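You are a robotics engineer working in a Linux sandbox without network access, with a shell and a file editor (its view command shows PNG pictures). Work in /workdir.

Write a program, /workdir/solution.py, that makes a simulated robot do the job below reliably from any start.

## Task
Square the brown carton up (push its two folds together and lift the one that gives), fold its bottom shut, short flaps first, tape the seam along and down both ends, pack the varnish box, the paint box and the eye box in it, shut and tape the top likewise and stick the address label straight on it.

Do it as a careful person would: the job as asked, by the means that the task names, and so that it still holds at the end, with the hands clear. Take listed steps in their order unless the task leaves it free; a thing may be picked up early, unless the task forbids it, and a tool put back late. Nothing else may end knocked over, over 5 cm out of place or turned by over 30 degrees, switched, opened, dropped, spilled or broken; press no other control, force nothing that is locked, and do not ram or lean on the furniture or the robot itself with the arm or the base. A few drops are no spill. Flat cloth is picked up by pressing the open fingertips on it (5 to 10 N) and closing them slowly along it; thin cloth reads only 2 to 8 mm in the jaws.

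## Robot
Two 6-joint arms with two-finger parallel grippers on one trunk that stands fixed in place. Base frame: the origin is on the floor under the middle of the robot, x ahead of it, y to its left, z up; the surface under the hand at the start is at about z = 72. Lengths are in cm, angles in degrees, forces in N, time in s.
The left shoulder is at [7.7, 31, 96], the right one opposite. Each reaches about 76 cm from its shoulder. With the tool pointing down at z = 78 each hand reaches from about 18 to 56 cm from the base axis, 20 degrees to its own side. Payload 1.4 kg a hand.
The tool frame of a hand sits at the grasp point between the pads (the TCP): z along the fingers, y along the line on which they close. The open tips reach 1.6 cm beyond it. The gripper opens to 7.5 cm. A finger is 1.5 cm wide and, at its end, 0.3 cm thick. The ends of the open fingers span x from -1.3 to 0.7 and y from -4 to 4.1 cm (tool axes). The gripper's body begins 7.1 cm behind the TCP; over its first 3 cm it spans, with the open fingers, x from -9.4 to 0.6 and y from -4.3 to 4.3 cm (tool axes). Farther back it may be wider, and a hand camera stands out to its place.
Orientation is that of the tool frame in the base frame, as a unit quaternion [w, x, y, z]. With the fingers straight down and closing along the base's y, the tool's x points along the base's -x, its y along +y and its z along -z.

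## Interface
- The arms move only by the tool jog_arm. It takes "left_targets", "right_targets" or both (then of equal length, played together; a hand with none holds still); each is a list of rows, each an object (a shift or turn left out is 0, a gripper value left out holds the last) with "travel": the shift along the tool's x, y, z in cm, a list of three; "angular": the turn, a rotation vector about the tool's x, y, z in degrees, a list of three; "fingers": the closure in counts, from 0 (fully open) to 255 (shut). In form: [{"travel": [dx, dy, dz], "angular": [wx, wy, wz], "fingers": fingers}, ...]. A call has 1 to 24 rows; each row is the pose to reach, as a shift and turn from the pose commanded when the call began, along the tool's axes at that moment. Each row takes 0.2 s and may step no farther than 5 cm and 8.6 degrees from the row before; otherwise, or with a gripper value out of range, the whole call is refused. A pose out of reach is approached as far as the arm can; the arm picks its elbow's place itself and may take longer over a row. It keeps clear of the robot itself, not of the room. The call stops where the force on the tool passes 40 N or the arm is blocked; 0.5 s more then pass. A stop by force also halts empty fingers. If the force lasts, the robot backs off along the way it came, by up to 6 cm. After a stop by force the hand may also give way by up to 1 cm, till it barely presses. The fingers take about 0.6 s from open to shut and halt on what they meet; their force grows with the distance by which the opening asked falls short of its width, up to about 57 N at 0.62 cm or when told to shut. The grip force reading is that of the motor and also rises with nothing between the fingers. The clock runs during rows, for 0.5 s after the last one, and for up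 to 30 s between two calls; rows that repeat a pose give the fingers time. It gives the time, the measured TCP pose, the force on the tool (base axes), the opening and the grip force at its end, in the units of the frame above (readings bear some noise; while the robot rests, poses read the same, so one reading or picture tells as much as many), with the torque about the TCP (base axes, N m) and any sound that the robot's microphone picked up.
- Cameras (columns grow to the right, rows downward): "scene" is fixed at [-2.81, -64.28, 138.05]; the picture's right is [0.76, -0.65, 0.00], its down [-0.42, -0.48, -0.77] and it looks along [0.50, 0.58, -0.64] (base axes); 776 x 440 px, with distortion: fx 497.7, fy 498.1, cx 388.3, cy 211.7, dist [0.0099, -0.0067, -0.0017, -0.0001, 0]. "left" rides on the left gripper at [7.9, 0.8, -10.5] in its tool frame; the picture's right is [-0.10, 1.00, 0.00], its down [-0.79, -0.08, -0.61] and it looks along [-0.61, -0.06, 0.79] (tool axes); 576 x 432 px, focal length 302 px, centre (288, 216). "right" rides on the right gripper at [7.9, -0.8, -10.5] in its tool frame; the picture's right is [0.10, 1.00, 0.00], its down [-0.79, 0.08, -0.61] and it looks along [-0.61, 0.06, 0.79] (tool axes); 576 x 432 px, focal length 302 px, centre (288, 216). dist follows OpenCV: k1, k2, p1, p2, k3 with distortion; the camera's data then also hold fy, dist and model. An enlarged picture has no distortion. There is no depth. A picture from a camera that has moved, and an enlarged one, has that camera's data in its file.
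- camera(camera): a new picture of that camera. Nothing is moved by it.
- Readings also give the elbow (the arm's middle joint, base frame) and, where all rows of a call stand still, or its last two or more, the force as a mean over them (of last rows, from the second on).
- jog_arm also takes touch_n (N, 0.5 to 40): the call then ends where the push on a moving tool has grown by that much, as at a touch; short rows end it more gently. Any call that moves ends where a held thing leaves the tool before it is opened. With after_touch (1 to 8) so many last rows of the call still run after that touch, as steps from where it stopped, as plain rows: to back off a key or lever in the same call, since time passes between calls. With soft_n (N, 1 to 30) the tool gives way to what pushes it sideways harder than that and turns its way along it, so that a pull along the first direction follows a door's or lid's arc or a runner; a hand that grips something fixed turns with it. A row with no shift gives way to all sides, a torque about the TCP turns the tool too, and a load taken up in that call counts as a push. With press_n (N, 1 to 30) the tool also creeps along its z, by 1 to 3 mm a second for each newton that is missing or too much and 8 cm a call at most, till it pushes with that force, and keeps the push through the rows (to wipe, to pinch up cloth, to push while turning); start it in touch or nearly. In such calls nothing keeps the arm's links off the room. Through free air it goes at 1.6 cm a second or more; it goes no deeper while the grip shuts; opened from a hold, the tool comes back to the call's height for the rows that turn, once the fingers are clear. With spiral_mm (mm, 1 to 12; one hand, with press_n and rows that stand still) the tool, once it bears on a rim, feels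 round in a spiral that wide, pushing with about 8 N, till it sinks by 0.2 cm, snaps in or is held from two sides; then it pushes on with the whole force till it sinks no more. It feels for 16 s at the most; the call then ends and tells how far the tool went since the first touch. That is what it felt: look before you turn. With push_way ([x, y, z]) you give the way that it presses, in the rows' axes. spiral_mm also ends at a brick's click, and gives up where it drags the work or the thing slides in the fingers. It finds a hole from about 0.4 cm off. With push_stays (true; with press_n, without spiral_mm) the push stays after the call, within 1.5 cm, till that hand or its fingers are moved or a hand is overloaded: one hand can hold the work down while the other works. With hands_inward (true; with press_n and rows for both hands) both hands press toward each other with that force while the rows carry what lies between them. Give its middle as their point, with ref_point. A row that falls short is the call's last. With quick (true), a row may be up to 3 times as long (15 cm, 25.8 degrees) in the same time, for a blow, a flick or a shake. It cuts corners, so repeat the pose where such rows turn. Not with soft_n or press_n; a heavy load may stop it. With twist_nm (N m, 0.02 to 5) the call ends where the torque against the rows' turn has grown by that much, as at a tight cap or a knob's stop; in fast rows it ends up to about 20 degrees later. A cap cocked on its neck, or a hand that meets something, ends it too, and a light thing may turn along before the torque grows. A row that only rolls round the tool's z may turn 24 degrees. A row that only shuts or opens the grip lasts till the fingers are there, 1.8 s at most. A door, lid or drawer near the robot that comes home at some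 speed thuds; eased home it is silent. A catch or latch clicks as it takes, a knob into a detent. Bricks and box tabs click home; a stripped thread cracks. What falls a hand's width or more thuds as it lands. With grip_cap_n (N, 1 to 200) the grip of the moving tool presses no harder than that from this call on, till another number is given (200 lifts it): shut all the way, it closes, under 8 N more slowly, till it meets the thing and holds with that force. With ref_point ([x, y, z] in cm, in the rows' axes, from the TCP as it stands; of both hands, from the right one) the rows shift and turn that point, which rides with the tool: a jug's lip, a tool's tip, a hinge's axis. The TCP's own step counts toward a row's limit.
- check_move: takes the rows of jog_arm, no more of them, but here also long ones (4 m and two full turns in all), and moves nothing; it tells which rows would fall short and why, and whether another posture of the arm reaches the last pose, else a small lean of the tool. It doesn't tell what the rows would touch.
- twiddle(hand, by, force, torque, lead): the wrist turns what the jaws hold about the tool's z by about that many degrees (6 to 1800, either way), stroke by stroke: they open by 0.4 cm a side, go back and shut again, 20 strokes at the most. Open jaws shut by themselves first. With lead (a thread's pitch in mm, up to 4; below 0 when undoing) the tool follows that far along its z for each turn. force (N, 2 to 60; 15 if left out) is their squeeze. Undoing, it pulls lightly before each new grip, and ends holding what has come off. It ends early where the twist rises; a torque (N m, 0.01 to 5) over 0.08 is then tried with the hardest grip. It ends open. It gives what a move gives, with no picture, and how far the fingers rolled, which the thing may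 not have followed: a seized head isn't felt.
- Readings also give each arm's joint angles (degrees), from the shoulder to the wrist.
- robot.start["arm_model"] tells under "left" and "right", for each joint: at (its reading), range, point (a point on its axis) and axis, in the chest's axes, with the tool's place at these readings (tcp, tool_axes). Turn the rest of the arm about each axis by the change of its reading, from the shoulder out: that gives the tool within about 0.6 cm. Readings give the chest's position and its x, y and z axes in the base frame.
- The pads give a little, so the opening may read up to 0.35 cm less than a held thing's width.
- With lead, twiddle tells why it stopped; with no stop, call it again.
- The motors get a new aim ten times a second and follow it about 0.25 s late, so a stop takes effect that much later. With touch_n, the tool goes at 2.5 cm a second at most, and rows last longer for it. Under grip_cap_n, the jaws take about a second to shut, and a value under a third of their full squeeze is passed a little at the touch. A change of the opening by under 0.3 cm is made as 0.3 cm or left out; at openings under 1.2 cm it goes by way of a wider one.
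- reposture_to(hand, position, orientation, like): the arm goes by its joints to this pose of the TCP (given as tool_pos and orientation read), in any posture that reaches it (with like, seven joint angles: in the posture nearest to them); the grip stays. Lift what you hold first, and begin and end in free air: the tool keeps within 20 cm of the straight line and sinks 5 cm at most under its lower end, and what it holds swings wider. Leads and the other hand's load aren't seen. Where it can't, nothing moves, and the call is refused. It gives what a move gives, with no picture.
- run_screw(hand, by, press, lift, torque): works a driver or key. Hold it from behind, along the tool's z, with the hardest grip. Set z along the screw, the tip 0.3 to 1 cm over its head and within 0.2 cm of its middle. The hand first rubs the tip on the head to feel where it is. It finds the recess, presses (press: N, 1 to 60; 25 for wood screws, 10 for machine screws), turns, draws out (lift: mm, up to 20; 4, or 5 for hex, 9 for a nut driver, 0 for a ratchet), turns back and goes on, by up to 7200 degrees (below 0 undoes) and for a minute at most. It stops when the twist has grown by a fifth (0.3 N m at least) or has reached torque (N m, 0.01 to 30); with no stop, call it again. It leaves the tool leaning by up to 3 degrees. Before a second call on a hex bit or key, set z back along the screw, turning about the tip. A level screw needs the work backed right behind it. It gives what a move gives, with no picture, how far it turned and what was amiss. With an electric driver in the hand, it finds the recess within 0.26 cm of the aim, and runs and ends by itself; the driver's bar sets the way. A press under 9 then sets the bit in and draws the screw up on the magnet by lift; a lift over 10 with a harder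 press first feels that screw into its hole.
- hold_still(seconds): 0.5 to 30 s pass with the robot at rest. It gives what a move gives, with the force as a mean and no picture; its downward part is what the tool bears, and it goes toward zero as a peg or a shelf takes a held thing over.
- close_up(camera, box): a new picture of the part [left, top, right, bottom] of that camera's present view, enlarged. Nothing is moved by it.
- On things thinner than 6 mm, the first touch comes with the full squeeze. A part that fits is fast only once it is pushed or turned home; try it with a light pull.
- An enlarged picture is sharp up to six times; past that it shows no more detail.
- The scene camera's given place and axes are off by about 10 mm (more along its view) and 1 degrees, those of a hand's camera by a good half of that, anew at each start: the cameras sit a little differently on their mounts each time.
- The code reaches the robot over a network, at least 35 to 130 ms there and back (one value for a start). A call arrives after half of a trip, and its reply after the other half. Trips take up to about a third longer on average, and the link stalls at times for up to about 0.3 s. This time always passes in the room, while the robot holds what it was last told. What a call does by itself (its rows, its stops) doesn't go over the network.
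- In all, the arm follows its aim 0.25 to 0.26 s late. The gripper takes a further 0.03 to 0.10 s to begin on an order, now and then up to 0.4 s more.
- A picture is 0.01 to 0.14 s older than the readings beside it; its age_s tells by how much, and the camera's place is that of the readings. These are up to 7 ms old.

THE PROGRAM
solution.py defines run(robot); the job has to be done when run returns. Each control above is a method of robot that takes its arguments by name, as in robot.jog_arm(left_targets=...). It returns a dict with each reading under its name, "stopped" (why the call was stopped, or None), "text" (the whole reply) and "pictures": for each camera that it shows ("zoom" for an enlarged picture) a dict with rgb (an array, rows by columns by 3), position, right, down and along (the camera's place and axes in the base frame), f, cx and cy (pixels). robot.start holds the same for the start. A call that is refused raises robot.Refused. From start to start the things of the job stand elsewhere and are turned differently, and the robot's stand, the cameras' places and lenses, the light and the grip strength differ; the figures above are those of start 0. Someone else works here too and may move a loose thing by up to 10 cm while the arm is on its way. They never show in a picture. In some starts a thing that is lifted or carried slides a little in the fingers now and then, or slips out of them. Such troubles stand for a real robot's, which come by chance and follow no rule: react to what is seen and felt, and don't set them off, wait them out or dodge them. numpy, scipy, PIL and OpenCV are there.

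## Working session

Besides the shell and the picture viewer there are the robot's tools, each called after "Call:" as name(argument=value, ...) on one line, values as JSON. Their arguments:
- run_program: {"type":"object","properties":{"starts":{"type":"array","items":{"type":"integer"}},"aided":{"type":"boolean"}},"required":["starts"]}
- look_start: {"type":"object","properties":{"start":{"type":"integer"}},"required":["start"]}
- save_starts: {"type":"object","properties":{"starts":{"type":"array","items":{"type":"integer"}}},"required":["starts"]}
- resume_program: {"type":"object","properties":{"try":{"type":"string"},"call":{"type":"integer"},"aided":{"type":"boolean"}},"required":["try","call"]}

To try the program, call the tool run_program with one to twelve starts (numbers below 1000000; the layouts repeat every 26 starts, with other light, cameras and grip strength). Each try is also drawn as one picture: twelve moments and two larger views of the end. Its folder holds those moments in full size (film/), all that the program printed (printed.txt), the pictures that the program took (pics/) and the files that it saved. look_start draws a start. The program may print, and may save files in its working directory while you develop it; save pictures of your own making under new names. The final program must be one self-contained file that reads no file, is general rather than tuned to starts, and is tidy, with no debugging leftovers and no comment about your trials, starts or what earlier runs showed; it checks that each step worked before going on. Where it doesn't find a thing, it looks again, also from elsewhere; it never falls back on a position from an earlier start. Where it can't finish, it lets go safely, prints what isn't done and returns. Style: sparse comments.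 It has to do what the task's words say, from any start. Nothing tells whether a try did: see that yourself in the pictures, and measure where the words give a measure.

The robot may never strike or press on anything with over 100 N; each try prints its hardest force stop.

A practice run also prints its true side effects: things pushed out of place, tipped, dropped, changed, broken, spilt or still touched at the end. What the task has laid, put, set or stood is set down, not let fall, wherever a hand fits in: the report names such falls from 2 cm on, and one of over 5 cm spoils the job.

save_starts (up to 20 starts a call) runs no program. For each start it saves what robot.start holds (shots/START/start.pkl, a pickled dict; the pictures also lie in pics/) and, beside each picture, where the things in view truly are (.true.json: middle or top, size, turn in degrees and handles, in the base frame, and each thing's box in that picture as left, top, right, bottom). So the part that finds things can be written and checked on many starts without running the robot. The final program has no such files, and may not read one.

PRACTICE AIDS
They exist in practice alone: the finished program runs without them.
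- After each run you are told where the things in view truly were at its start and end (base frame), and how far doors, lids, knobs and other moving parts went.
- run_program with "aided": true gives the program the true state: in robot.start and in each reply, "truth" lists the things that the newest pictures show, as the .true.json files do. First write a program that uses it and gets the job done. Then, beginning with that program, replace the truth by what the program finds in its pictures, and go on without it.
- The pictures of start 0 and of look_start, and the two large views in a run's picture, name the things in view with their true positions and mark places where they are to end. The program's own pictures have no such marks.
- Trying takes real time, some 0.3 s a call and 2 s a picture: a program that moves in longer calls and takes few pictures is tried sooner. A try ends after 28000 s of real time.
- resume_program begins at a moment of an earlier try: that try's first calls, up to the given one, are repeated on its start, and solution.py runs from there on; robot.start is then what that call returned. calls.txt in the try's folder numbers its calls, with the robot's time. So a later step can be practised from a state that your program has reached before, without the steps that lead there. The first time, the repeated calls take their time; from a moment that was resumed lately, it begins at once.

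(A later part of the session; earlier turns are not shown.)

Call:
run_program(starts=[28,35,39,40,30], aided=true)

```text
start 28: the program ran to its end; ended at 511 s after 251 calls; force stops 0; side effects: none; picture: runs/061_start28/film.png
truly, at the start (base frame, cm): brown carton middle [51.1, -21.2, 72.2], turned -70.0 degrees; varnish box middle [41.7, 8.4, 74.1], turned -131.0 degrees; brown carton inside top [46.9, -22.7, 79.8], turned -70.0 degrees; paint box middle [56.0, 20.3, 73.6], turned 82.0 degrees; eye box middle [45.1, 21.2, 73.4], turned 25.0 degrees; address label middle [53.0, 3.0, 79.5], turned -104.0 degrees; brown carton left bottom flap middle [42.0, -21.3, 72.8], turned to 0.0 degrees (shut 90.0, open 0.0); brown carton front bottom flap middle [42.7, -24.2, 72.2], turned to 0.0 degrees (shut 90.0, open 0.0); brown carton left wall middle [50.1, -18.4, 72.8], turned to 2.0 degrees (shut 90.0, open 0.0); brown carton left top flap middle [58.1, -15.6, 72.8], turned to 0.0 degrees (shut 90.0, open 0.0); label feeder middle [55.6, 2.4, 75.7], turned -104.0 degrees; brown carton back bottom flap middle [47.7, -38.3, 73.1], turned to 0.0 degrees (shut 90.0, open 0.0); brown carton front top flap middle [59.4, -18.3, 72.2], turned to 0.0 degrees (shut 90.0, open 0.0); brown carton back wall middle [56.1, -35.4, 73.1], turned to 178.0 degrees (shut 90.0, open 0.0); brown carton right bottom flap middle [49.1, -41.1, 72.4], turned to -0.0 degrees (shut 90.0, open 0.0); brown carton back top flap middle [64.5, -32.4, 73.1], turned to 0.0 degrees (shut 90.0, open 0.0)
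truly, at the end (base frame, cm): brown carton middle [36.5, -17.0, 84.6], turned -98.0 degrees; varnish box middle [41.7, 8.4, 74.1], turned -131.0 degrees; brown carton inside top [44.1, -18.1, 89.1], turned -98.0 degrees; paint box middle [56.0, 20.3, 73.6], turned 82.0 degrees; eye box middle [45.1, 21.2, 73.4], turned 25.0 degrees; address label middle [53.0, 3.0, 79.5], turned -104.0 degrees; brown carton front bottom flap middle [38.6, -17.3, 92.9], turned to 34.0 degrees (shut 90.0, open 0.0); brown carton right bottom flap middle [43.2, -24.9, 89.5], turned to 86.6 degrees (shut 90.0, open 0.0); brown carton back bottom flap middle [49.2, -18.9, 92.5], turned to 42.3 degrees (shut 90.0, open 0.0); brown carton left bottom flap middle [45.0, -11.3, 89.6], turned to 85.7 degrees (shut 90.0, open 0.0); brown carton left wall middle [45.6, -7.5, 84.6], turned to 89.5 degrees (shut 90.0, open 0.0); brown carton right wall middle [42.7, -28.7, 84.6], turned to 89.5 degrees (shut 90.0, open 0.0); brown carton back wall middle [51.7, -19.2, 84.6], turned to 90.5 degrees (shut 90.0, open 0.0); brown carton front top flap middle [36.5, -17.0, 75.8], turned to 0.2 degrees (shut 90.0, open 0.0); brown carton left top flap middle [45.6, -7.6, 76.2], turned to 1.3 degrees (shut 90.0, open 0.0); brown carton right top flap middle [42.6, -28.7, 76.2], turned to -0.0 degrees (shut 90.0, open 0.0)
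truly, parts that move: brown carton left bottom flap turns from 90 (shut) to 0 (open) degrees: 0 at the start, 0 to 111.9 on the way, 85.7 at the end; brown carton front bottom flap turns from 90 (shut) to 0 (open) degrees: 0 at the start, -2.2 to 85.7 on the way, 34 at the end; brown carton left wall turns from 90 (shut) to 0 (open) degrees: 2 at the start, 2 to 135 on the way, 89.5 at the end; brown carton left top flap turns from 90 (shut) to 0 (open) degrees: 0 at the start, 0 to 12.2 on the way, 1.3 at the end; brown carton back bottom flap turns from 90 (shut) to 0 (open) degrees: 0 at the start, -1.1 to 87.3 on the way, 42.3 at the end; brown carton front top flap turns from 90 (shut) to 0 (open) degrees: 0 at the start, -2.1 to 1.5 on the way, 0.2 at the end; brown carton back wall turns from 90 (shut) to 0 (open) degrees: 178 at the start, 45 to 178 on the way, 90.5 at the end; brown carton right bottom flap turns from 90 (shut) to 0 (open) degrees: -0 at the start, -0 to 107.2 on the way, 86.6 at the end

start 35: the program ran to its end; ended at 185 s after 107 calls; force stops 0; side effects: none; picture: runs/061_start35/film.png
truly, at the start (base frame, cm): varnish box middle [36.5, 29.6, 74.1], turned -94.0 degrees; brown carton inside top [45.1, -6.5, 79.8], turned -122.0 degrees; paint box middle [41.8, 12.4, 73.6], turned -89.0 degrees; eye box middle [48.6, 26.8, 73.4], turned 93.0 degrees; address label middle [51.1, 12.8, 79.5], turned -108.0 degrees; brown carton back bottom flap middle [33.4, -16.8, 73.1], turned to 0.0 degrees (shut 90.0, open 0.0); brown carton right bottom flap middle [32.1, -19.6, 72.4], turned to -0.0 degrees (shut 90.0, open 0.0); brown carton back wall middle [40.9, -21.5, 73.1], turned to 178.0 degrees (shut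 90.0, open 0.0); brown carton front bottom flap middle [41.4, -4.1, 72.2], turned to 0.0 degrees (shut 90.0, open 0.0); brown carton right wall middle [39.3, -24.1, 72.4], turned to 2.0 degrees (shut 90.0, open 0.0); brown carton left bottom flap middle [43.3, -1.8, 72.8], turned to 0.0 degrees (shut 90.0, open 0.0); brown carton left wall middle [50.5, -6.3, 72.8], turned to 2.0 degrees (shut 90.0, open 0.0); brown carton back top flap middle [48.5, -26.3, 73.1], turned to 0.0 degrees (shut 90.0, open 0.0); brown carton right top flap middle [46.5, -28.6, 72.4], turned to -0.0 degrees (shut 90.0, open 0.0); label feeder middle [53.5, 12.0, 75.7], turned -108.0 degrees; brown carton front top flap middle [56.4, -13.6, 72.2], turned to 0.0 degrees (shut 90.0, open 0.0)
truly, at the end (base frame, cm): varnish box middle [36.5, 29.6, 74.1], turned -94.0 degrees; brown carton inside top [35.7, -12.2, 79.8], turned -96.0 degrees; paint box middle [41.8, 12.4, 73.6], turned -89.0 degrees; eye box middle [48.6, 26.8, 73.4], turned 93.0 degrees; address label middle [51.1, 12.8, 79.5], turned -108.0 degrees; label feeder middle [53.6, 12.0, 75.7], turned -108.0 degrees; brown carton left wall middle [40.4, -9.7, 72.8], turned to 2.0 degrees (shut 90.0, open 0.0); brown carton back wall middle [38.4, -27.6, 73.1], turned to 178.0 degrees (shut 90.0, open 0.0); brown carton back bottom flap middle [29.6, -26.6, 73.1], turned to 0.0 degrees (shut 90.0, open 0.0); brown carton left bottom flap middle [32.0, -8.8, 72.8], turned to 0.0 degrees (shut 90.0, open 0.0); brown carton right wall middle [38.1, -30.6, 72.4], turned to 2.0 degrees (shut 90.0, open 0.0); brown carton right bottom flap middle [29.7, -29.7, 72.4], turned to -0.0 degrees (shut 90.0, open 0.0); brown carton left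 top flap middle [48.9, -10.7, 72.8], turned to 0.0 degrees (shut 90.0, open 0.0); brown carton front bottom flap middle [31.3, -11.7, 72.2], turned to 0.0 degrees (shut 90.0, open 0.0); brown carton back top flap middle [47.3, -28.6, 73.1], turned to 0.0 degrees (shut 90.0, open 0.0); brown carton right top flap middle [46.5, -31.6, 72.4], turned to -0.0 degrees (shut 90.0, open 0.0)
truly, parts that move: brown carton back bottom flap turns from 90 (shut) to 0 (open) degrees: 0 at the start, 0 to 0 on the way, 0 at the end; brown carton right bottom flap turns from 90 (shut) to 0 (open) degrees: -0 at the start, -0 to -0 on the way, -0 at the end; brown carton back wall turns from 90 (shut) to 0 (open) degrees: 178 at the start, 178 to 178 on the way, 178 at the end; brown carton front bottom flap turns from 90 (shut) to 0 (open) degrees: 0 at the start, 0 to 0 on the way, 0 at the end; brown carton right wall turns from 90 (shut) to 0 (open) degrees: 2 at the start, 2 to 2 on the way, 2 at the end; brown carton left bottom flap turns from 90 (shut) to 0 (open) degrees: 0 at the start, 0 to 0 on the way, 0 at the end; brown carton left wall turns from 90 (shut) to 0 (open) degrees: 2 at the start, 2 to 2 on the way, 2 at the end; brown carton back top flap turns from 90 (shut) to 0 (open) degrees: 0 at the start, 0 to 0 on the way, 0 at the end

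start 39: the program ran to its end; ended at 410 s after 226 calls; force stops 0; side effects: none; picture: runs/061_start39/film.png
truly, at the start (base frame, cm): varnish box middle [31.8, 23.4, 74.1], turned -7.0 degrees; brown carton inside top [31.9, -6.5, 79.8], turned -80.0 degrees; paint box middle [39.4, 12.9, 73.6], turned 85.0 degrees; eye box middle [43.6, 26.8, 73.4], turned -158.0 degrees; address label middle [57.8, 16.0, 79.5], turned -79.0 degrees; brown carton left bottom flap middle [27.4, -4.2, 72.8], turned to 0.0 degrees (shut 90.0, open 0.0); brown carton left wall middle [35.8, -2.8, 72.8], turned to 2.0 degrees (shut 90.0, open 0.0); brown carton front bottom flap middle [27.5, -7.2, 72.2], turned to 0.0 degrees (shut 90.0, open 0.0); brown carton left top flap middle [44.2, -1.3, 72.8], turned to 0.0 degrees (shut 90.0, open 0.0); brown carton back bottom flap middle [30.0, -22.0, 73.1], turned to 0.0 degrees (shut 90.0, open 0.0); brown carton back wall middle [38.8, -20.5, 73.1], turned to 178.0 degrees (shut 90.0, open 0.0); brown carton front top flap middle [45.1, -4.2, 72.2], turned to 0.0 degrees (shut 90.0, open 0.0); brown carton right bottom flap middle [30.9, -24.9, 72.4], turned to -0.0 degrees (shut 90.0, open 0.0); brown carton right wall middle [39.3, -23.5, 72.4], turned to 2.0 degrees (shut 90.0, open 0.0); brown carton back top flap middle [47.6, -19.0, 73.1], turned to 0.0 degrees (shut 90.0, open 0.0); brown carton right top flap middle [47.7, -22.1, 72.4], turned to -0.0 degrees (shut 90.0, open 0.0)
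truly, at the end (base frame, cm): brown carton middle [29.9, -14.8, 84.6], turned -95.0 degrees; varnish box middle [31.8, 23.4, 74.1], turned -7.0 degrees; brown carton inside top [37.6, -15.4, 89.1], turned -95.0 degrees; paint box middle [34.6, 35.0, 73.6], turned 89.0 degrees; eye box middle [43.6, 26.8, 73.4], turned -158.0 degrees; address label middle [57.8, 16.0, 79.5], turned -79.0 degrees; brown carton front bottom flap middle [32.3, -15.0, 92.7], turned to 38.7 degrees (shut 90.0, open 0.0); brown carton left bottom flap middle [38.1, -8.6, 89.6], turned to 86.3 degrees (shut 90.0, open 0.0); brown carton right bottom flap middle [37.0, -22.3, 89.6], turned to 86.5 degrees (shut 90.0, open 0.0); brown carton back bottom flap middle [42.6, -15.8, 92.5], turned to 44.1 degrees (shut 90.0, open 0.0); brown carton left wall middle [38.4, -4.8, 84.6], turned to 89.8 degrees (shut 90.0, open 0.0); brown carton right wall middle [36.7, -26.1, 84.6], turned to 89.8 degrees (shut 90.0, open 0.0); brown carton back wall middle [45.2, -16.0, 84.6], turned to 90.2 degrees (shut 90.0, open 0.0); brown carton left top flap middle [38.4, -4.9, 76.2], turned to 1.2 degrees (shut 90.0, open 0.0); brown carton front top flap middle [30.0, -14.8, 75.8], turned to 0.8 degrees (shut 90.0, open 0.0); brown carton right top flap middle [36.7, -26.1, 76.2], turned to -0.0 degrees (shut 90.0, open 0.0)
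truly, parts that move: brown carton left bottom flap turns from 90 (shut) to 0 (open) degrees: 0 at the start, 0 to 110.6 on the way, 86.3 at the end; brown carton left wall turns from 90 (shut) to 0 (open) degrees: 2 at the start, 2 to 135 on the way, 89.8 at the end; brown carton front bottom flap turns from 90 (shut) to 0 (open) degrees: 0 at the start, -0.8 to 89.7 on the way, 38.7 at the end; brown carton left top flap turns from 90 (shut) to 0 (open) degrees: 0 at the start, 0 to 1.2 on the way, 1.2 at the end; brown carton back bottom flap turns from 90 (shut) to 0 (open) degrees: 0 at the start, -0.1 to 90.3 on the way, 44.1 at the end; brown carton back wall turns from 90 (shut) to 0 (open) degrees: 178 at the start, 45 to 178 on the way, 90.2 at the end; brown carton front top flap turns from 90 (shut) to 0 (open) degrees: 0 at the start, -2 to 1.4 on the way, 0.8 at the end; brown carton right bottom flap turns from 90 (shut) to 0 (open) degrees: -0 at the start, -0 to 107.6 on the way, 86.5 at the end

start 40: the program ran to its end; ended at 327 s after 182 calls; force stops 1, the hardest at 40 N; side effects: none; picture: runs/061_start40/film.png
truly, at the start (base frame, cm): brown carton middle [39.7, -0.2, 72.2], turned -98.0 degrees; varnish box middle [27.3, 18.0, 74.1], turned -90.0 degrees; brown carton inside top [35.3, 0.4, 79.8], turned -98.0 degrees; paint box middle [35.8, 18.0, 73.6], turned -90.0 degrees; eye box middle [38.3, 27.7, 73.4], turned -127.0 degrees; address label middle [50.3, 22.0, 79.5], turned -90.0 degrees; brown carton front bottom flap middle [30.9, 1.0, 72.2], turned to 0.0 degrees (shut 90.0, open 0.0); brown carton left bottom flap middle [31.7, 3.9, 72.8], turned to 0.0 degrees (shut 90.0, open 0.0);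 brown carton back bottom flap middle [28.8, -13.9, 73.1], turned to 0.0 degrees (shut 90.0, open 0.0); brown carton right bottom flap middle [28.8, -16.9, 72.4], turned to -0.0 degrees (shut 90.0, open 0.0); brown carton left wall middle [40.1, 2.7, 72.8], turned to 2.0 degrees (shut 90.0, open 0.0); brown carton back wall middle [37.6, -15.1, 73.1], turned to 178.0 degrees (shut 90.0, open 0.0); brown carton right wall middle [37.2, -18.1, 72.4], turned to 2.0 degrees (shut 90.0, open 0.0); brown carton left top flap middle [48.5, 1.6, 72.8], turned to 0.0 degrees (shut 90.0, open 0.0); brown carton front top flap middle [48.5, -1.5, 72.2], turned to 0.0 degrees (shut 90.0, open 0.0); label feeder middle [52.9, 22.0, 75.7], turned -90.0 degrees
truly, at the end (base frame, cm): brown carton middle [42.4, 2.7, 72.2], turned -94.0 degrees; varnish box middle [48.1, 36.4, 74.1], turned -149.0 degrees; brown carton inside top [37.9, 3.0, 79.8], turned -94.0 degrees; paint box middle [32.1, 34.2, 73.6], turned -119.0 degrees; eye box middle [38.3, 27.7, 73.4], turned -127.0 degrees; address label middle [50.3, 22.0, 79.5], turned -90.0 degrees; brown carton right wall middle [41.0, -15.3, 72.4], turned to 2.0 degrees (shut 90.0, open 0.0); brown carton back wall middle [41.2, -12.3, 73.1], turned to 178.0 degrees (shut 90.0, open 0.0); brown carton right bottom flap middle [32.5, -14.6, 72.4], turned to -0.1 degrees (shut 90.0, open 0.0); brown carton left wall middle [42.6, 5.7, 72.8], turned to 2.0 degrees (shut 90.0, open 0.0); brown carton back bottom flap middle [32.4, -11.6, 73.1], turned to 0.2 degrees (shut 90.0, open 0.0); brown carton right top flap middle [49.5, -15.9, 72.4], turned to -0.0 degrees (shut 90.0, open 0.0); brown carton back top flap middle [50.1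, -13.0, 73.1], turned to 0.2 degrees (shut 90.0, open 0.0); brown carton front bottom flap middle [33.5, 3.3, 72.2], turned to 0.0 degrees (shut 90.0, open 0.0); brown carton left bottom flap middle [34.1, 6.3, 72.8], turned to 0.1 degrees (shut 90.0, open 0.0); brown carton front top flap middle [51.2, 2.0, 72.2], turned to 0.0 degrees (shut 90.0, open 0.0)
truly, parts that move: brown carton front bottom flap turns from 90 (shut) to 0 (open) degrees: 0 at the start, 0 to 0.1 on the way, 0 at the end; brown carton left bottom flap turns from 90 (shut) to 0 (open) degrees: 0 at the start, 0 to 0.1 on the way, 0.1 at the end; brown carton back bottom flap turns from 90 (shut) to 0 (open) degrees: 0 at the start, 0 to 0.2 on the way, 0.2 at the end; brown carton right bottom flap turns from 90 (shut) to 0 (open) degrees: -0 at the start, -0.1 to -0 on the way, -0.1 at the end; brown carton left wall turns from 90 (shut) to 0 (open) degrees: 2 at the start, 2 to 2 on the way, 2 at the end; brown carton back wall turns from 90 (shut) to 0 (open) degrees: 178 at the start, 178 to 178 on the way, 178 at the end; brown carton right wall turns from 90 (shut) to 0 (open) degrees: 2 at the start, 2 to 2 on the way, 2 at the end; brown carton left top flap turns from 90 (shut) to 0 (open) degrees: 0 at the start, 0 to 0.1 on the way, 0.1 at the end

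start 30: the program ran to its end; ended at 164 s after 100 calls; force stops 0; side effects: none; picture: runs/061_start30/film.png
truly, at the start (base frame, cm): brown carton middle [38.8, -14.5, 72.2], turned -90.0 degrees; varnish box middle [31.3, 28.8, 74.1], turned 90.0 degrees; brown carton inside top [34.3, -14.5, 79.8], turned -90.0 degrees; paint box middle [27.0, 3.2, 73.6], turned -145.0 degrees; eye box middle [27.3, 19.8, 73.4], turned -170.0 degrees; address label middle [50.3, 12.0, 79.5], turned -90.0 degrees; brown carton left wall middle [38.8, -11.5, 72.8], turned to 2.0 degrees (shut 90.0, open 0.0); brown carton left bottom flap middle [30.3, -11.5, 72.8], turned to 0.0 degrees (shut 90.0, open 0.0); brown carton front bottom flap middle [29.9, -14.5, 72.2], turned to 0.0 degrees (shut 90.0, open 0.0); brown carton left top flap middle [47.3, -11.5, 72.8], turned to 0.0 degrees (shut 90.0, open 0.0); brown carton front top flap middle [47.7, -14.5, 72.2], turned to 0.0 degrees (shut 90.0, open 0.0); label feeder middle [52.9, 12.0, 75.7], turned -90.0 degrees; brown carton back wall middle [38.8, -29.5, 73.1], turned to 178.0 degrees (shut 90.0, open 0.0); brown carton back bottom flap middle [29.9, -29.5, 73.1], turned to 0.0 degrees (shut 90.0, open 0.0); brown carton back top flap middle [47.7, -29.5, 73.1], turned to 0.0 degrees (shut 90.0, open 0.0); brown carton right wall middle [38.8, -32.5, 72.4], turned to 2.0 degrees (shut 90.0, open 0.0)
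truly, at the end (base frame, cm): brown carton middle [38.8, -14.5, 72.2], turned -90.0 degrees; brown carton inside top [34.3, -14.5, 79.8], turned -90.0 degrees; paint box middle [27.0, 3.2, 73.6], turned -145.0 degrees; eye box middle [27.3, 19.8, 73.4], turned -170.0 degrees; address label middle [50.3, 12.0, 79.5], turned -90.0 degrees; brown carton left bottom flap middle [30.3, -11.5, 72.8], turned to 0.0 degrees (shut 90.0, open 0.0); brown carton front bottom flap middle [29.9, -14.5, 72.2], turned to 0.0 degrees (shut 90.0, open 0.0); brown carton left wall middle [38.8, -11.5, 72.8], turned to 2.0 degrees (shut 90.0, open 0.0); brown carton left top flap middle [47.3, -11.5, 72.8], turned to 0.0 degrees (shut 90.0, open 0.0); label feeder middle [52.9, 12.0, 75.7], turned -90.0 degrees; brown carton front top flap middle [47.7, -14.5, 72.2], turned to 0.0 degrees (shut 90.0, open 0.0); brown carton right bottom flap middle [30.3, -32.5, 72.4], turned to -0.0 degrees (shut 90.0, open 0.0); brown carton back bottom flap middle [29.9, -29.5, 73.1], turned to 0.0 degrees (shut 90.0, open 0.0); brown carton back wall middle [38.8, -29.5, 73.1], turned to 178.0 degrees (shut 90.0, open 0.0); red tape gun middle [40.2, -54.6, 74.9], turned 10.0 degrees; brown carton right wall middle [38.8, -32.5, 72.4], turned to 2.0 degrees (shut 90.0, open 0.0)
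truly, parts that move: brown carton left wall turns from 90 (shut) to 0 (open) degrees: 2 at the start, 2 to 2 on the way, 2 at the end; brown carton left bottom flap turns from 90 (shut) to 0 (open) degrees: 0 at the start, 0 to 0 on the way, 0 at the end; brown carton front bottom flap turns from 90 (shut) to 0 (open) degrees: 0 at the start, 0 to 0 on the way, 0 at the end; brown carton left top flap turns from 90 (shut) to 0 (open) degrees: 0 at the start, 0 to 0 on the way, 0 at the end; brown carton front top flap turns from 90 (shut) to 0 (open) degrees: 0 at the start, 0 to 0 on the way, 0 at the end; brown carton back wall turns from 90 (shut) to 0 (open) degrees: 178 at the start, 178 to 178 on the way, 178 at the end; brown carton back bottom flap turns from 90 (shut) to 0 (open) degrees: 0 at the start, 0 to 0 on the way, 0 at the end; brown carton back top flap turns from 90 (shut) to 0 (open) degrees: 0 at the start, 0 to 0 on the way, 0 at the end
```

```bash
cd /workdir && cat > tools/o.sh <<'E'
#!/bin/bash
# o.sh NNN [grep -v pattern] [from-stage]: compact logs of a batch of tries
cd /workdir; for d in runs/$1*; do echo "#### ${d#runs/}"; sed -n "/^== ${3:-}/,\$p" $d/out.txt | sed 's/ like/ L/; s/skew/sk/g; s/up -*1.00 //; s/SEEN.*\( L [0-9.]*\).*| TRUE/\1/; s/ z84.6//; s/ n0 f0 l0 r0//; s/\[ */[/g; s/  */ /g' | grep -v "${2:-zzz}" | cut -c1-190; done
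E
chmod +x tools/o.sh; tools/o.sh 061 "> release\|> pick\|seen .*True"
```

```text
#### 061_start28
== survey call 0 t 0
fl+0.94 le+0.56 la+0.48 ta+0.53 va+0.52 pa+0.65 pa--0.31 ey+0.67
edge 34.0 flat(54,-28,20)e0.1 leaf(81,-25,0)e0.7 labe(55,2,-14)e0.1 tape(56,-55,3)e0.2 varn(41,9,49)e0.1 pain(56,21,82)e0.2 eye (45,22,26)e0.2
== square call 52 t 101.3
 score 20 ['left', 'right'] ['square_up', 'station'] 2 0 [1.8 1.8 5. 5.4] [1.8 1.8 5.4 5.4]
 score 21 ['left', 'right'] ['square_up', 'opening_place'] 7 10 [0.6 0.1 5.4 1.8 1.8] [4.4 0.4 5.4 5.4 1.8 1.8]
57 > slide_flat [41.5 -22.5]
71 > slide_flat [40.1 -23.5]
84 > open_flat 20
114 L 0.98 (39.3 -18.3 z79.8) yaw 3.3 sk -8.8 up 0.00 
== stand call 114 t 224.1
114 > carry (42.5 -19.0) yaw -6.0 sk 0.0 0.7
132 L 0.82 (42.6 -18.7) yaw -8.0 sk 2.9 
== shut call 132 t 269.6
137 L 0.82 (42.6 -18.7) yaw -8.0 sk 2.9 
137 > fold right right 110
156 L 0.84 (42.7 -18.8) yaw -6.4 sk 0.3 Br=51
156 > fold left left 110
 score 15 ['left'] ['plan_fold', 'plan_fold'] 5 [5.4 5.4 2.3 0.7 -0.1 5.4]
183 L 0.83 (42.7 -18.6) yaw -5.8 sk -3.9 Bl=44 Br=51
183 > fold left left 110
 score 14 ['left'] ['plan_fold', 'plan_fold'] 6 [5.4 5.4 2.3 0.6 -0.3 5.4]
202 L 0.83 (42.8 -18.0) yaw -5.9 sk -3.2 Bl=57 Br=51
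202 > trap_short_flaps
 flank 60 [-9.62 3.5 6.85] [-0. -0.83 -0.56] [4.62 0.44]
228 L 0.91 (43.6 -18.1) yaw -6.6 sk -2.5 Bf=41 Bl=88 Br=83
228 > fold right far 90
251 L 0.88 (44.1 -18.0) yaw -7.6 sk -0.5 Bb=42 Bf=34 Bl=86 Br=87
== end call 251 t 510.1
#### 061_start30
== survey call 0 t 0
fl+0.96 le+0.55 la+0.53 ta+0.52 va+0.59 va--0.01 va--0.00 pa+0.35 pa--0.01 pa--0.00 ey+0.42 ey--0.00 ey--0.00
edge 27.5 flat(40,-23,1)e0.3 leaf(70,-22,0)e0.3 labe(54,12,0)e0.1 tape(41,-55,10)e0.3 varn(32,29,-90)e0.2 pain(27,3,35)e0.2 eye (28,20,10)e0.2
== square call 52 t 96.6
62 seen paint box False [66.29 0.37] 
62 seen paint box False [61.28 -0.02] 
62 seen paint box False [59.18 -0.06] 
69 seen paint box False [72.6 0.4] 
69 seen paint box False [61.32 -0.04] 
69 seen paint box False [60.44 -0.07] 
83 seen paint box False [72.58 0.39] 
83 seen paint box False [61.4 -0.02] 
83 seen paint box False [59.14 -0.12] 
90 seen paint box False [73.23 0.34] 
90 seen paint box False [60.6 -0.02] 
90 seen paint box False [58.92 -0.13] 
97 seen paint box False [73.29 0.39] 
97 seen paint box False [60.15 -0.02] 
97 seen paint box False [52.59 -0.13] 
HALT Halt('the paint box cannot be picked up') [('square_up', 1303), ('clear', 1142), ('shift_box', 1131), ('shift', 1125), ('pick', 1102)]
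#### 061_start35
== survey call 0 t 0
fl+0.92 le+0.39 la+0.53 ta+0.55 va+0.61 va--0.04 va--0.02 pa+0.48 pa--0.02 pa--0.37 ey+0.65 ey--0.02
edge 25.75 flat(44,-16,-32)e0.4 leaf(76,-10,0)e1.6 labe(53,12,-19)e0.0 tape(44,-52,6)e0.2 varn(35,30,-94)e0.2 pain(41,12,91)e0.0 eye (48,27,93)e0.3
== square call 52 t 98.3
 score 21 ['left', 'right'] ['square_up', 'opening_place'] 5 8 [0.8 3.6 5.4 1.8 1.8] [2.8 -1. 5.4 5.4 1.8 1.8]
57 > slide_flat [36.1 -21.4]
 score 13 ['left', 'right'] ['square_up', 'opening_place'] 1 13 [0.9 0.9 5.4 1.8 0.8] [4.7 0.4 5.4 5.4 1.8 1.8]
 score 22 ['left'] ['f', 'pick'] 18 [0.2 -0.6 5.2 1.4]
 score 22 ['left'] ['f', 'pick'] 18 [0.2 -0.6 5.2 1.4]
 score 23 ['left'] ['f', 'pick'] 19 [0.2 -0.6 5.2 1.4]
 score 22 ['left'] ['f', 'pick'] 19 [0.2 -0.6 5.2 1.4]
 score 22 ['left'] ['f', 'pick'] 18 [0.2 -0.6 5.2 1.4]
 score 22 ['left'] ['f', 'pick'] 19 [0.2 -0.6 5.2 1.4]
HALT Halt('the paint box cannot be picked up') [('square_up', 1303), ('clear', 1142), ('shift_box', 1131), ('shift', 1125), ('pick', 1102)]
#### 061_start39
== survey call 0 t 0
fl+0.94 le+0.45 la+0.47 ta+0.53 va+0.36 va--0.14 va--0.05 pa+0.60 ey+0.57 ey--0.13
edge 26.25 flat(38,-13,10)e0.3 leaf(68,-14,1)e0.3 labe(61,17,12)e0.1 tape(60,-51,-8)e0.5 varn(32,24,-6)e0.3 pain(40,14,85)e0.1 eye (44,28,23)e0.3
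== square call 52 t 96.5
74 > slide_flat [41.6 -11.2]
87 > open_flat 20
116 L 0.97 (42.2 -5.8 z79.7) yaw -4.2 sk -9.7 up -0.00 
== stand call 116 t 215.4
116 > carry (37.0 -15.0) yaw 0.0 sk 0.0 0.7
131 L 0.84 (37.3 -15.0) yaw -1.3 sk 2.7 
== shut call 131 t 250.9
136 L 0.86 (37.3 -15.0) yaw -1.3 sk 2.7 
136 > fold right right 110
157 L 0.83 (37.0 -15.4) yaw 1.1 sk -2.7 Br=54
157 > fold left left 110
179 L 0.86 (37.1 -15.1) yaw 0.5 sk -2.8 Bl=57 Br=54
179 > trap_short_flaps
 flank 59 [-9.61 3.39 6.81] [-0. -0.64 -0.77] [4.65 0.58]
206 L 0.93 (38.3 -14.9) yaw -1.7 sk -2.5 Bf=44 Bl=88 Br=84
206 > fold right far 90
226 L 0.86 (38.5 -14.9) yaw -3.8 sk -0.2 Bb=44 Bf=39 Bl=86 Br=86
== end call 226 t 409.5
#### 061_start40
== survey call 0 t 0
fl+0.95 le+0.47 la+0.49 ta+0.50 va+0.45 va--0.02 va--0.00 pa+0.49 pa--0.01 pa--0.00 ey+0.50 ey--0.03 ey--0.00
edge 28.25 flat(40,-9,-8)e0.4 leaf(71,-13,0)e0.9 labe(54,21,-0)e0.2 tape(41,-45,9)e0.2 varn(28,18,90)e0.2 pain(37,18,-90)e0.1 eye (39,27,53)e0.2
== square call 52 t 95.1
 score 19 ['left', 'right'] ['square_up', 'opening_place'] 6 10 [-0.9 -0.1 3.5 1.8 1.8] [4.9 0.4 5.4 5.4 1.8 1.8]
 score 19 ['left', 'right'] ['square_up', 'opening_place'] 7 11 [-0.9 -0.2 3.5 1.8 1.8] [4.9 0.4 5.4 5.4 1.8 1.8]
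87 > slide_flat [42.6 -10.4]
 score 15 ['left', 'right'] ['square_up', 'opening_place'] 4 17 [-0.9 -0.8 3.2 1.8 1.8] [5.1 0.4 5.4 5.4 1.8 1.8]
100 > open_flat 20
STOP 103 stopped in row 3 (left hand): the force on the tool passed its limit at 40 N (the readings are from after the stop); the commanded ['square_up', 'f', 'open_flat', 'line']
STOP 104 stopped in row 5 (left hand): the arm was blocked (hand on something outside); the commanded pose is now the measured one ['square_up', 'f', 'open_flat', 'line']
 score 19 ['left', 'right'] ['square_up', 'opening_place'] 13 8 [-1.1 -1. 2.3 1.8 1.8] [5.4 0.6 5.4 5.4 1.8 1.8]
118 > slide_flat [42.9 -9.1]
 score 16 ['left', 'right'] ['square_up', 'opening_place'] 18 8 [-1.2 -1. 2.5 1.8 1.7] [5.4 0.6 5.4 5.4 1.8 1.8]
131 > open_flat 24
 score 19 ['left', 'right'] ['square_up', 'opening_place'] 8 7 [-1. -0.9 2.8 1.8 1.8] [5.4 0.6 5.4 5.4 1.8 1.8]
151 > slide_flat [41.9 -9.3]
 score 15 ['left', 'right'] ['square_up', 'opening_place'] 13 9 [-1.1 -1. 2.2 1.8 1.8] [5.4 0.6 5.4 5.4 1.8 1.8]
164 > open_flat 28
HALT Halt('the folds do not give') [('square_up', 1311)]
```

```bash
cd /workdir && wc -l src/*.py dev.py tools/* exp/* old/*
```

```text
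   187 src/a_kin.py
   130 src/b_plan.py
   139 src/c_rig.py
   150 src/d_sight.py
   305 src/e_fit.py
   130 src/f_world.py
   142 src/g_move.py
   240 src/h_fold.py
   210 dev.py
    15 tools/b.py
    43 tools/dry.py
    12 tools/mont.py
    46 tools/ns.py
     3 tools/o.sh
     4 tools/r.sh
    41 tools/reach.py
     4 tools/truth.pkl
    62 tools/views.py
    33 tools/vt.py
     2 exp/j1.py
    15 exp/j2.py
    18 old/cap.py
   133 old/dev1.py
    28 old/e1.py
    37 old/e2.py
    84 old/gun.py
    58 old/sq.py
    57 old/tape1.py
    28 old/tripod.py
   178 old/up.py
  2534 total
```

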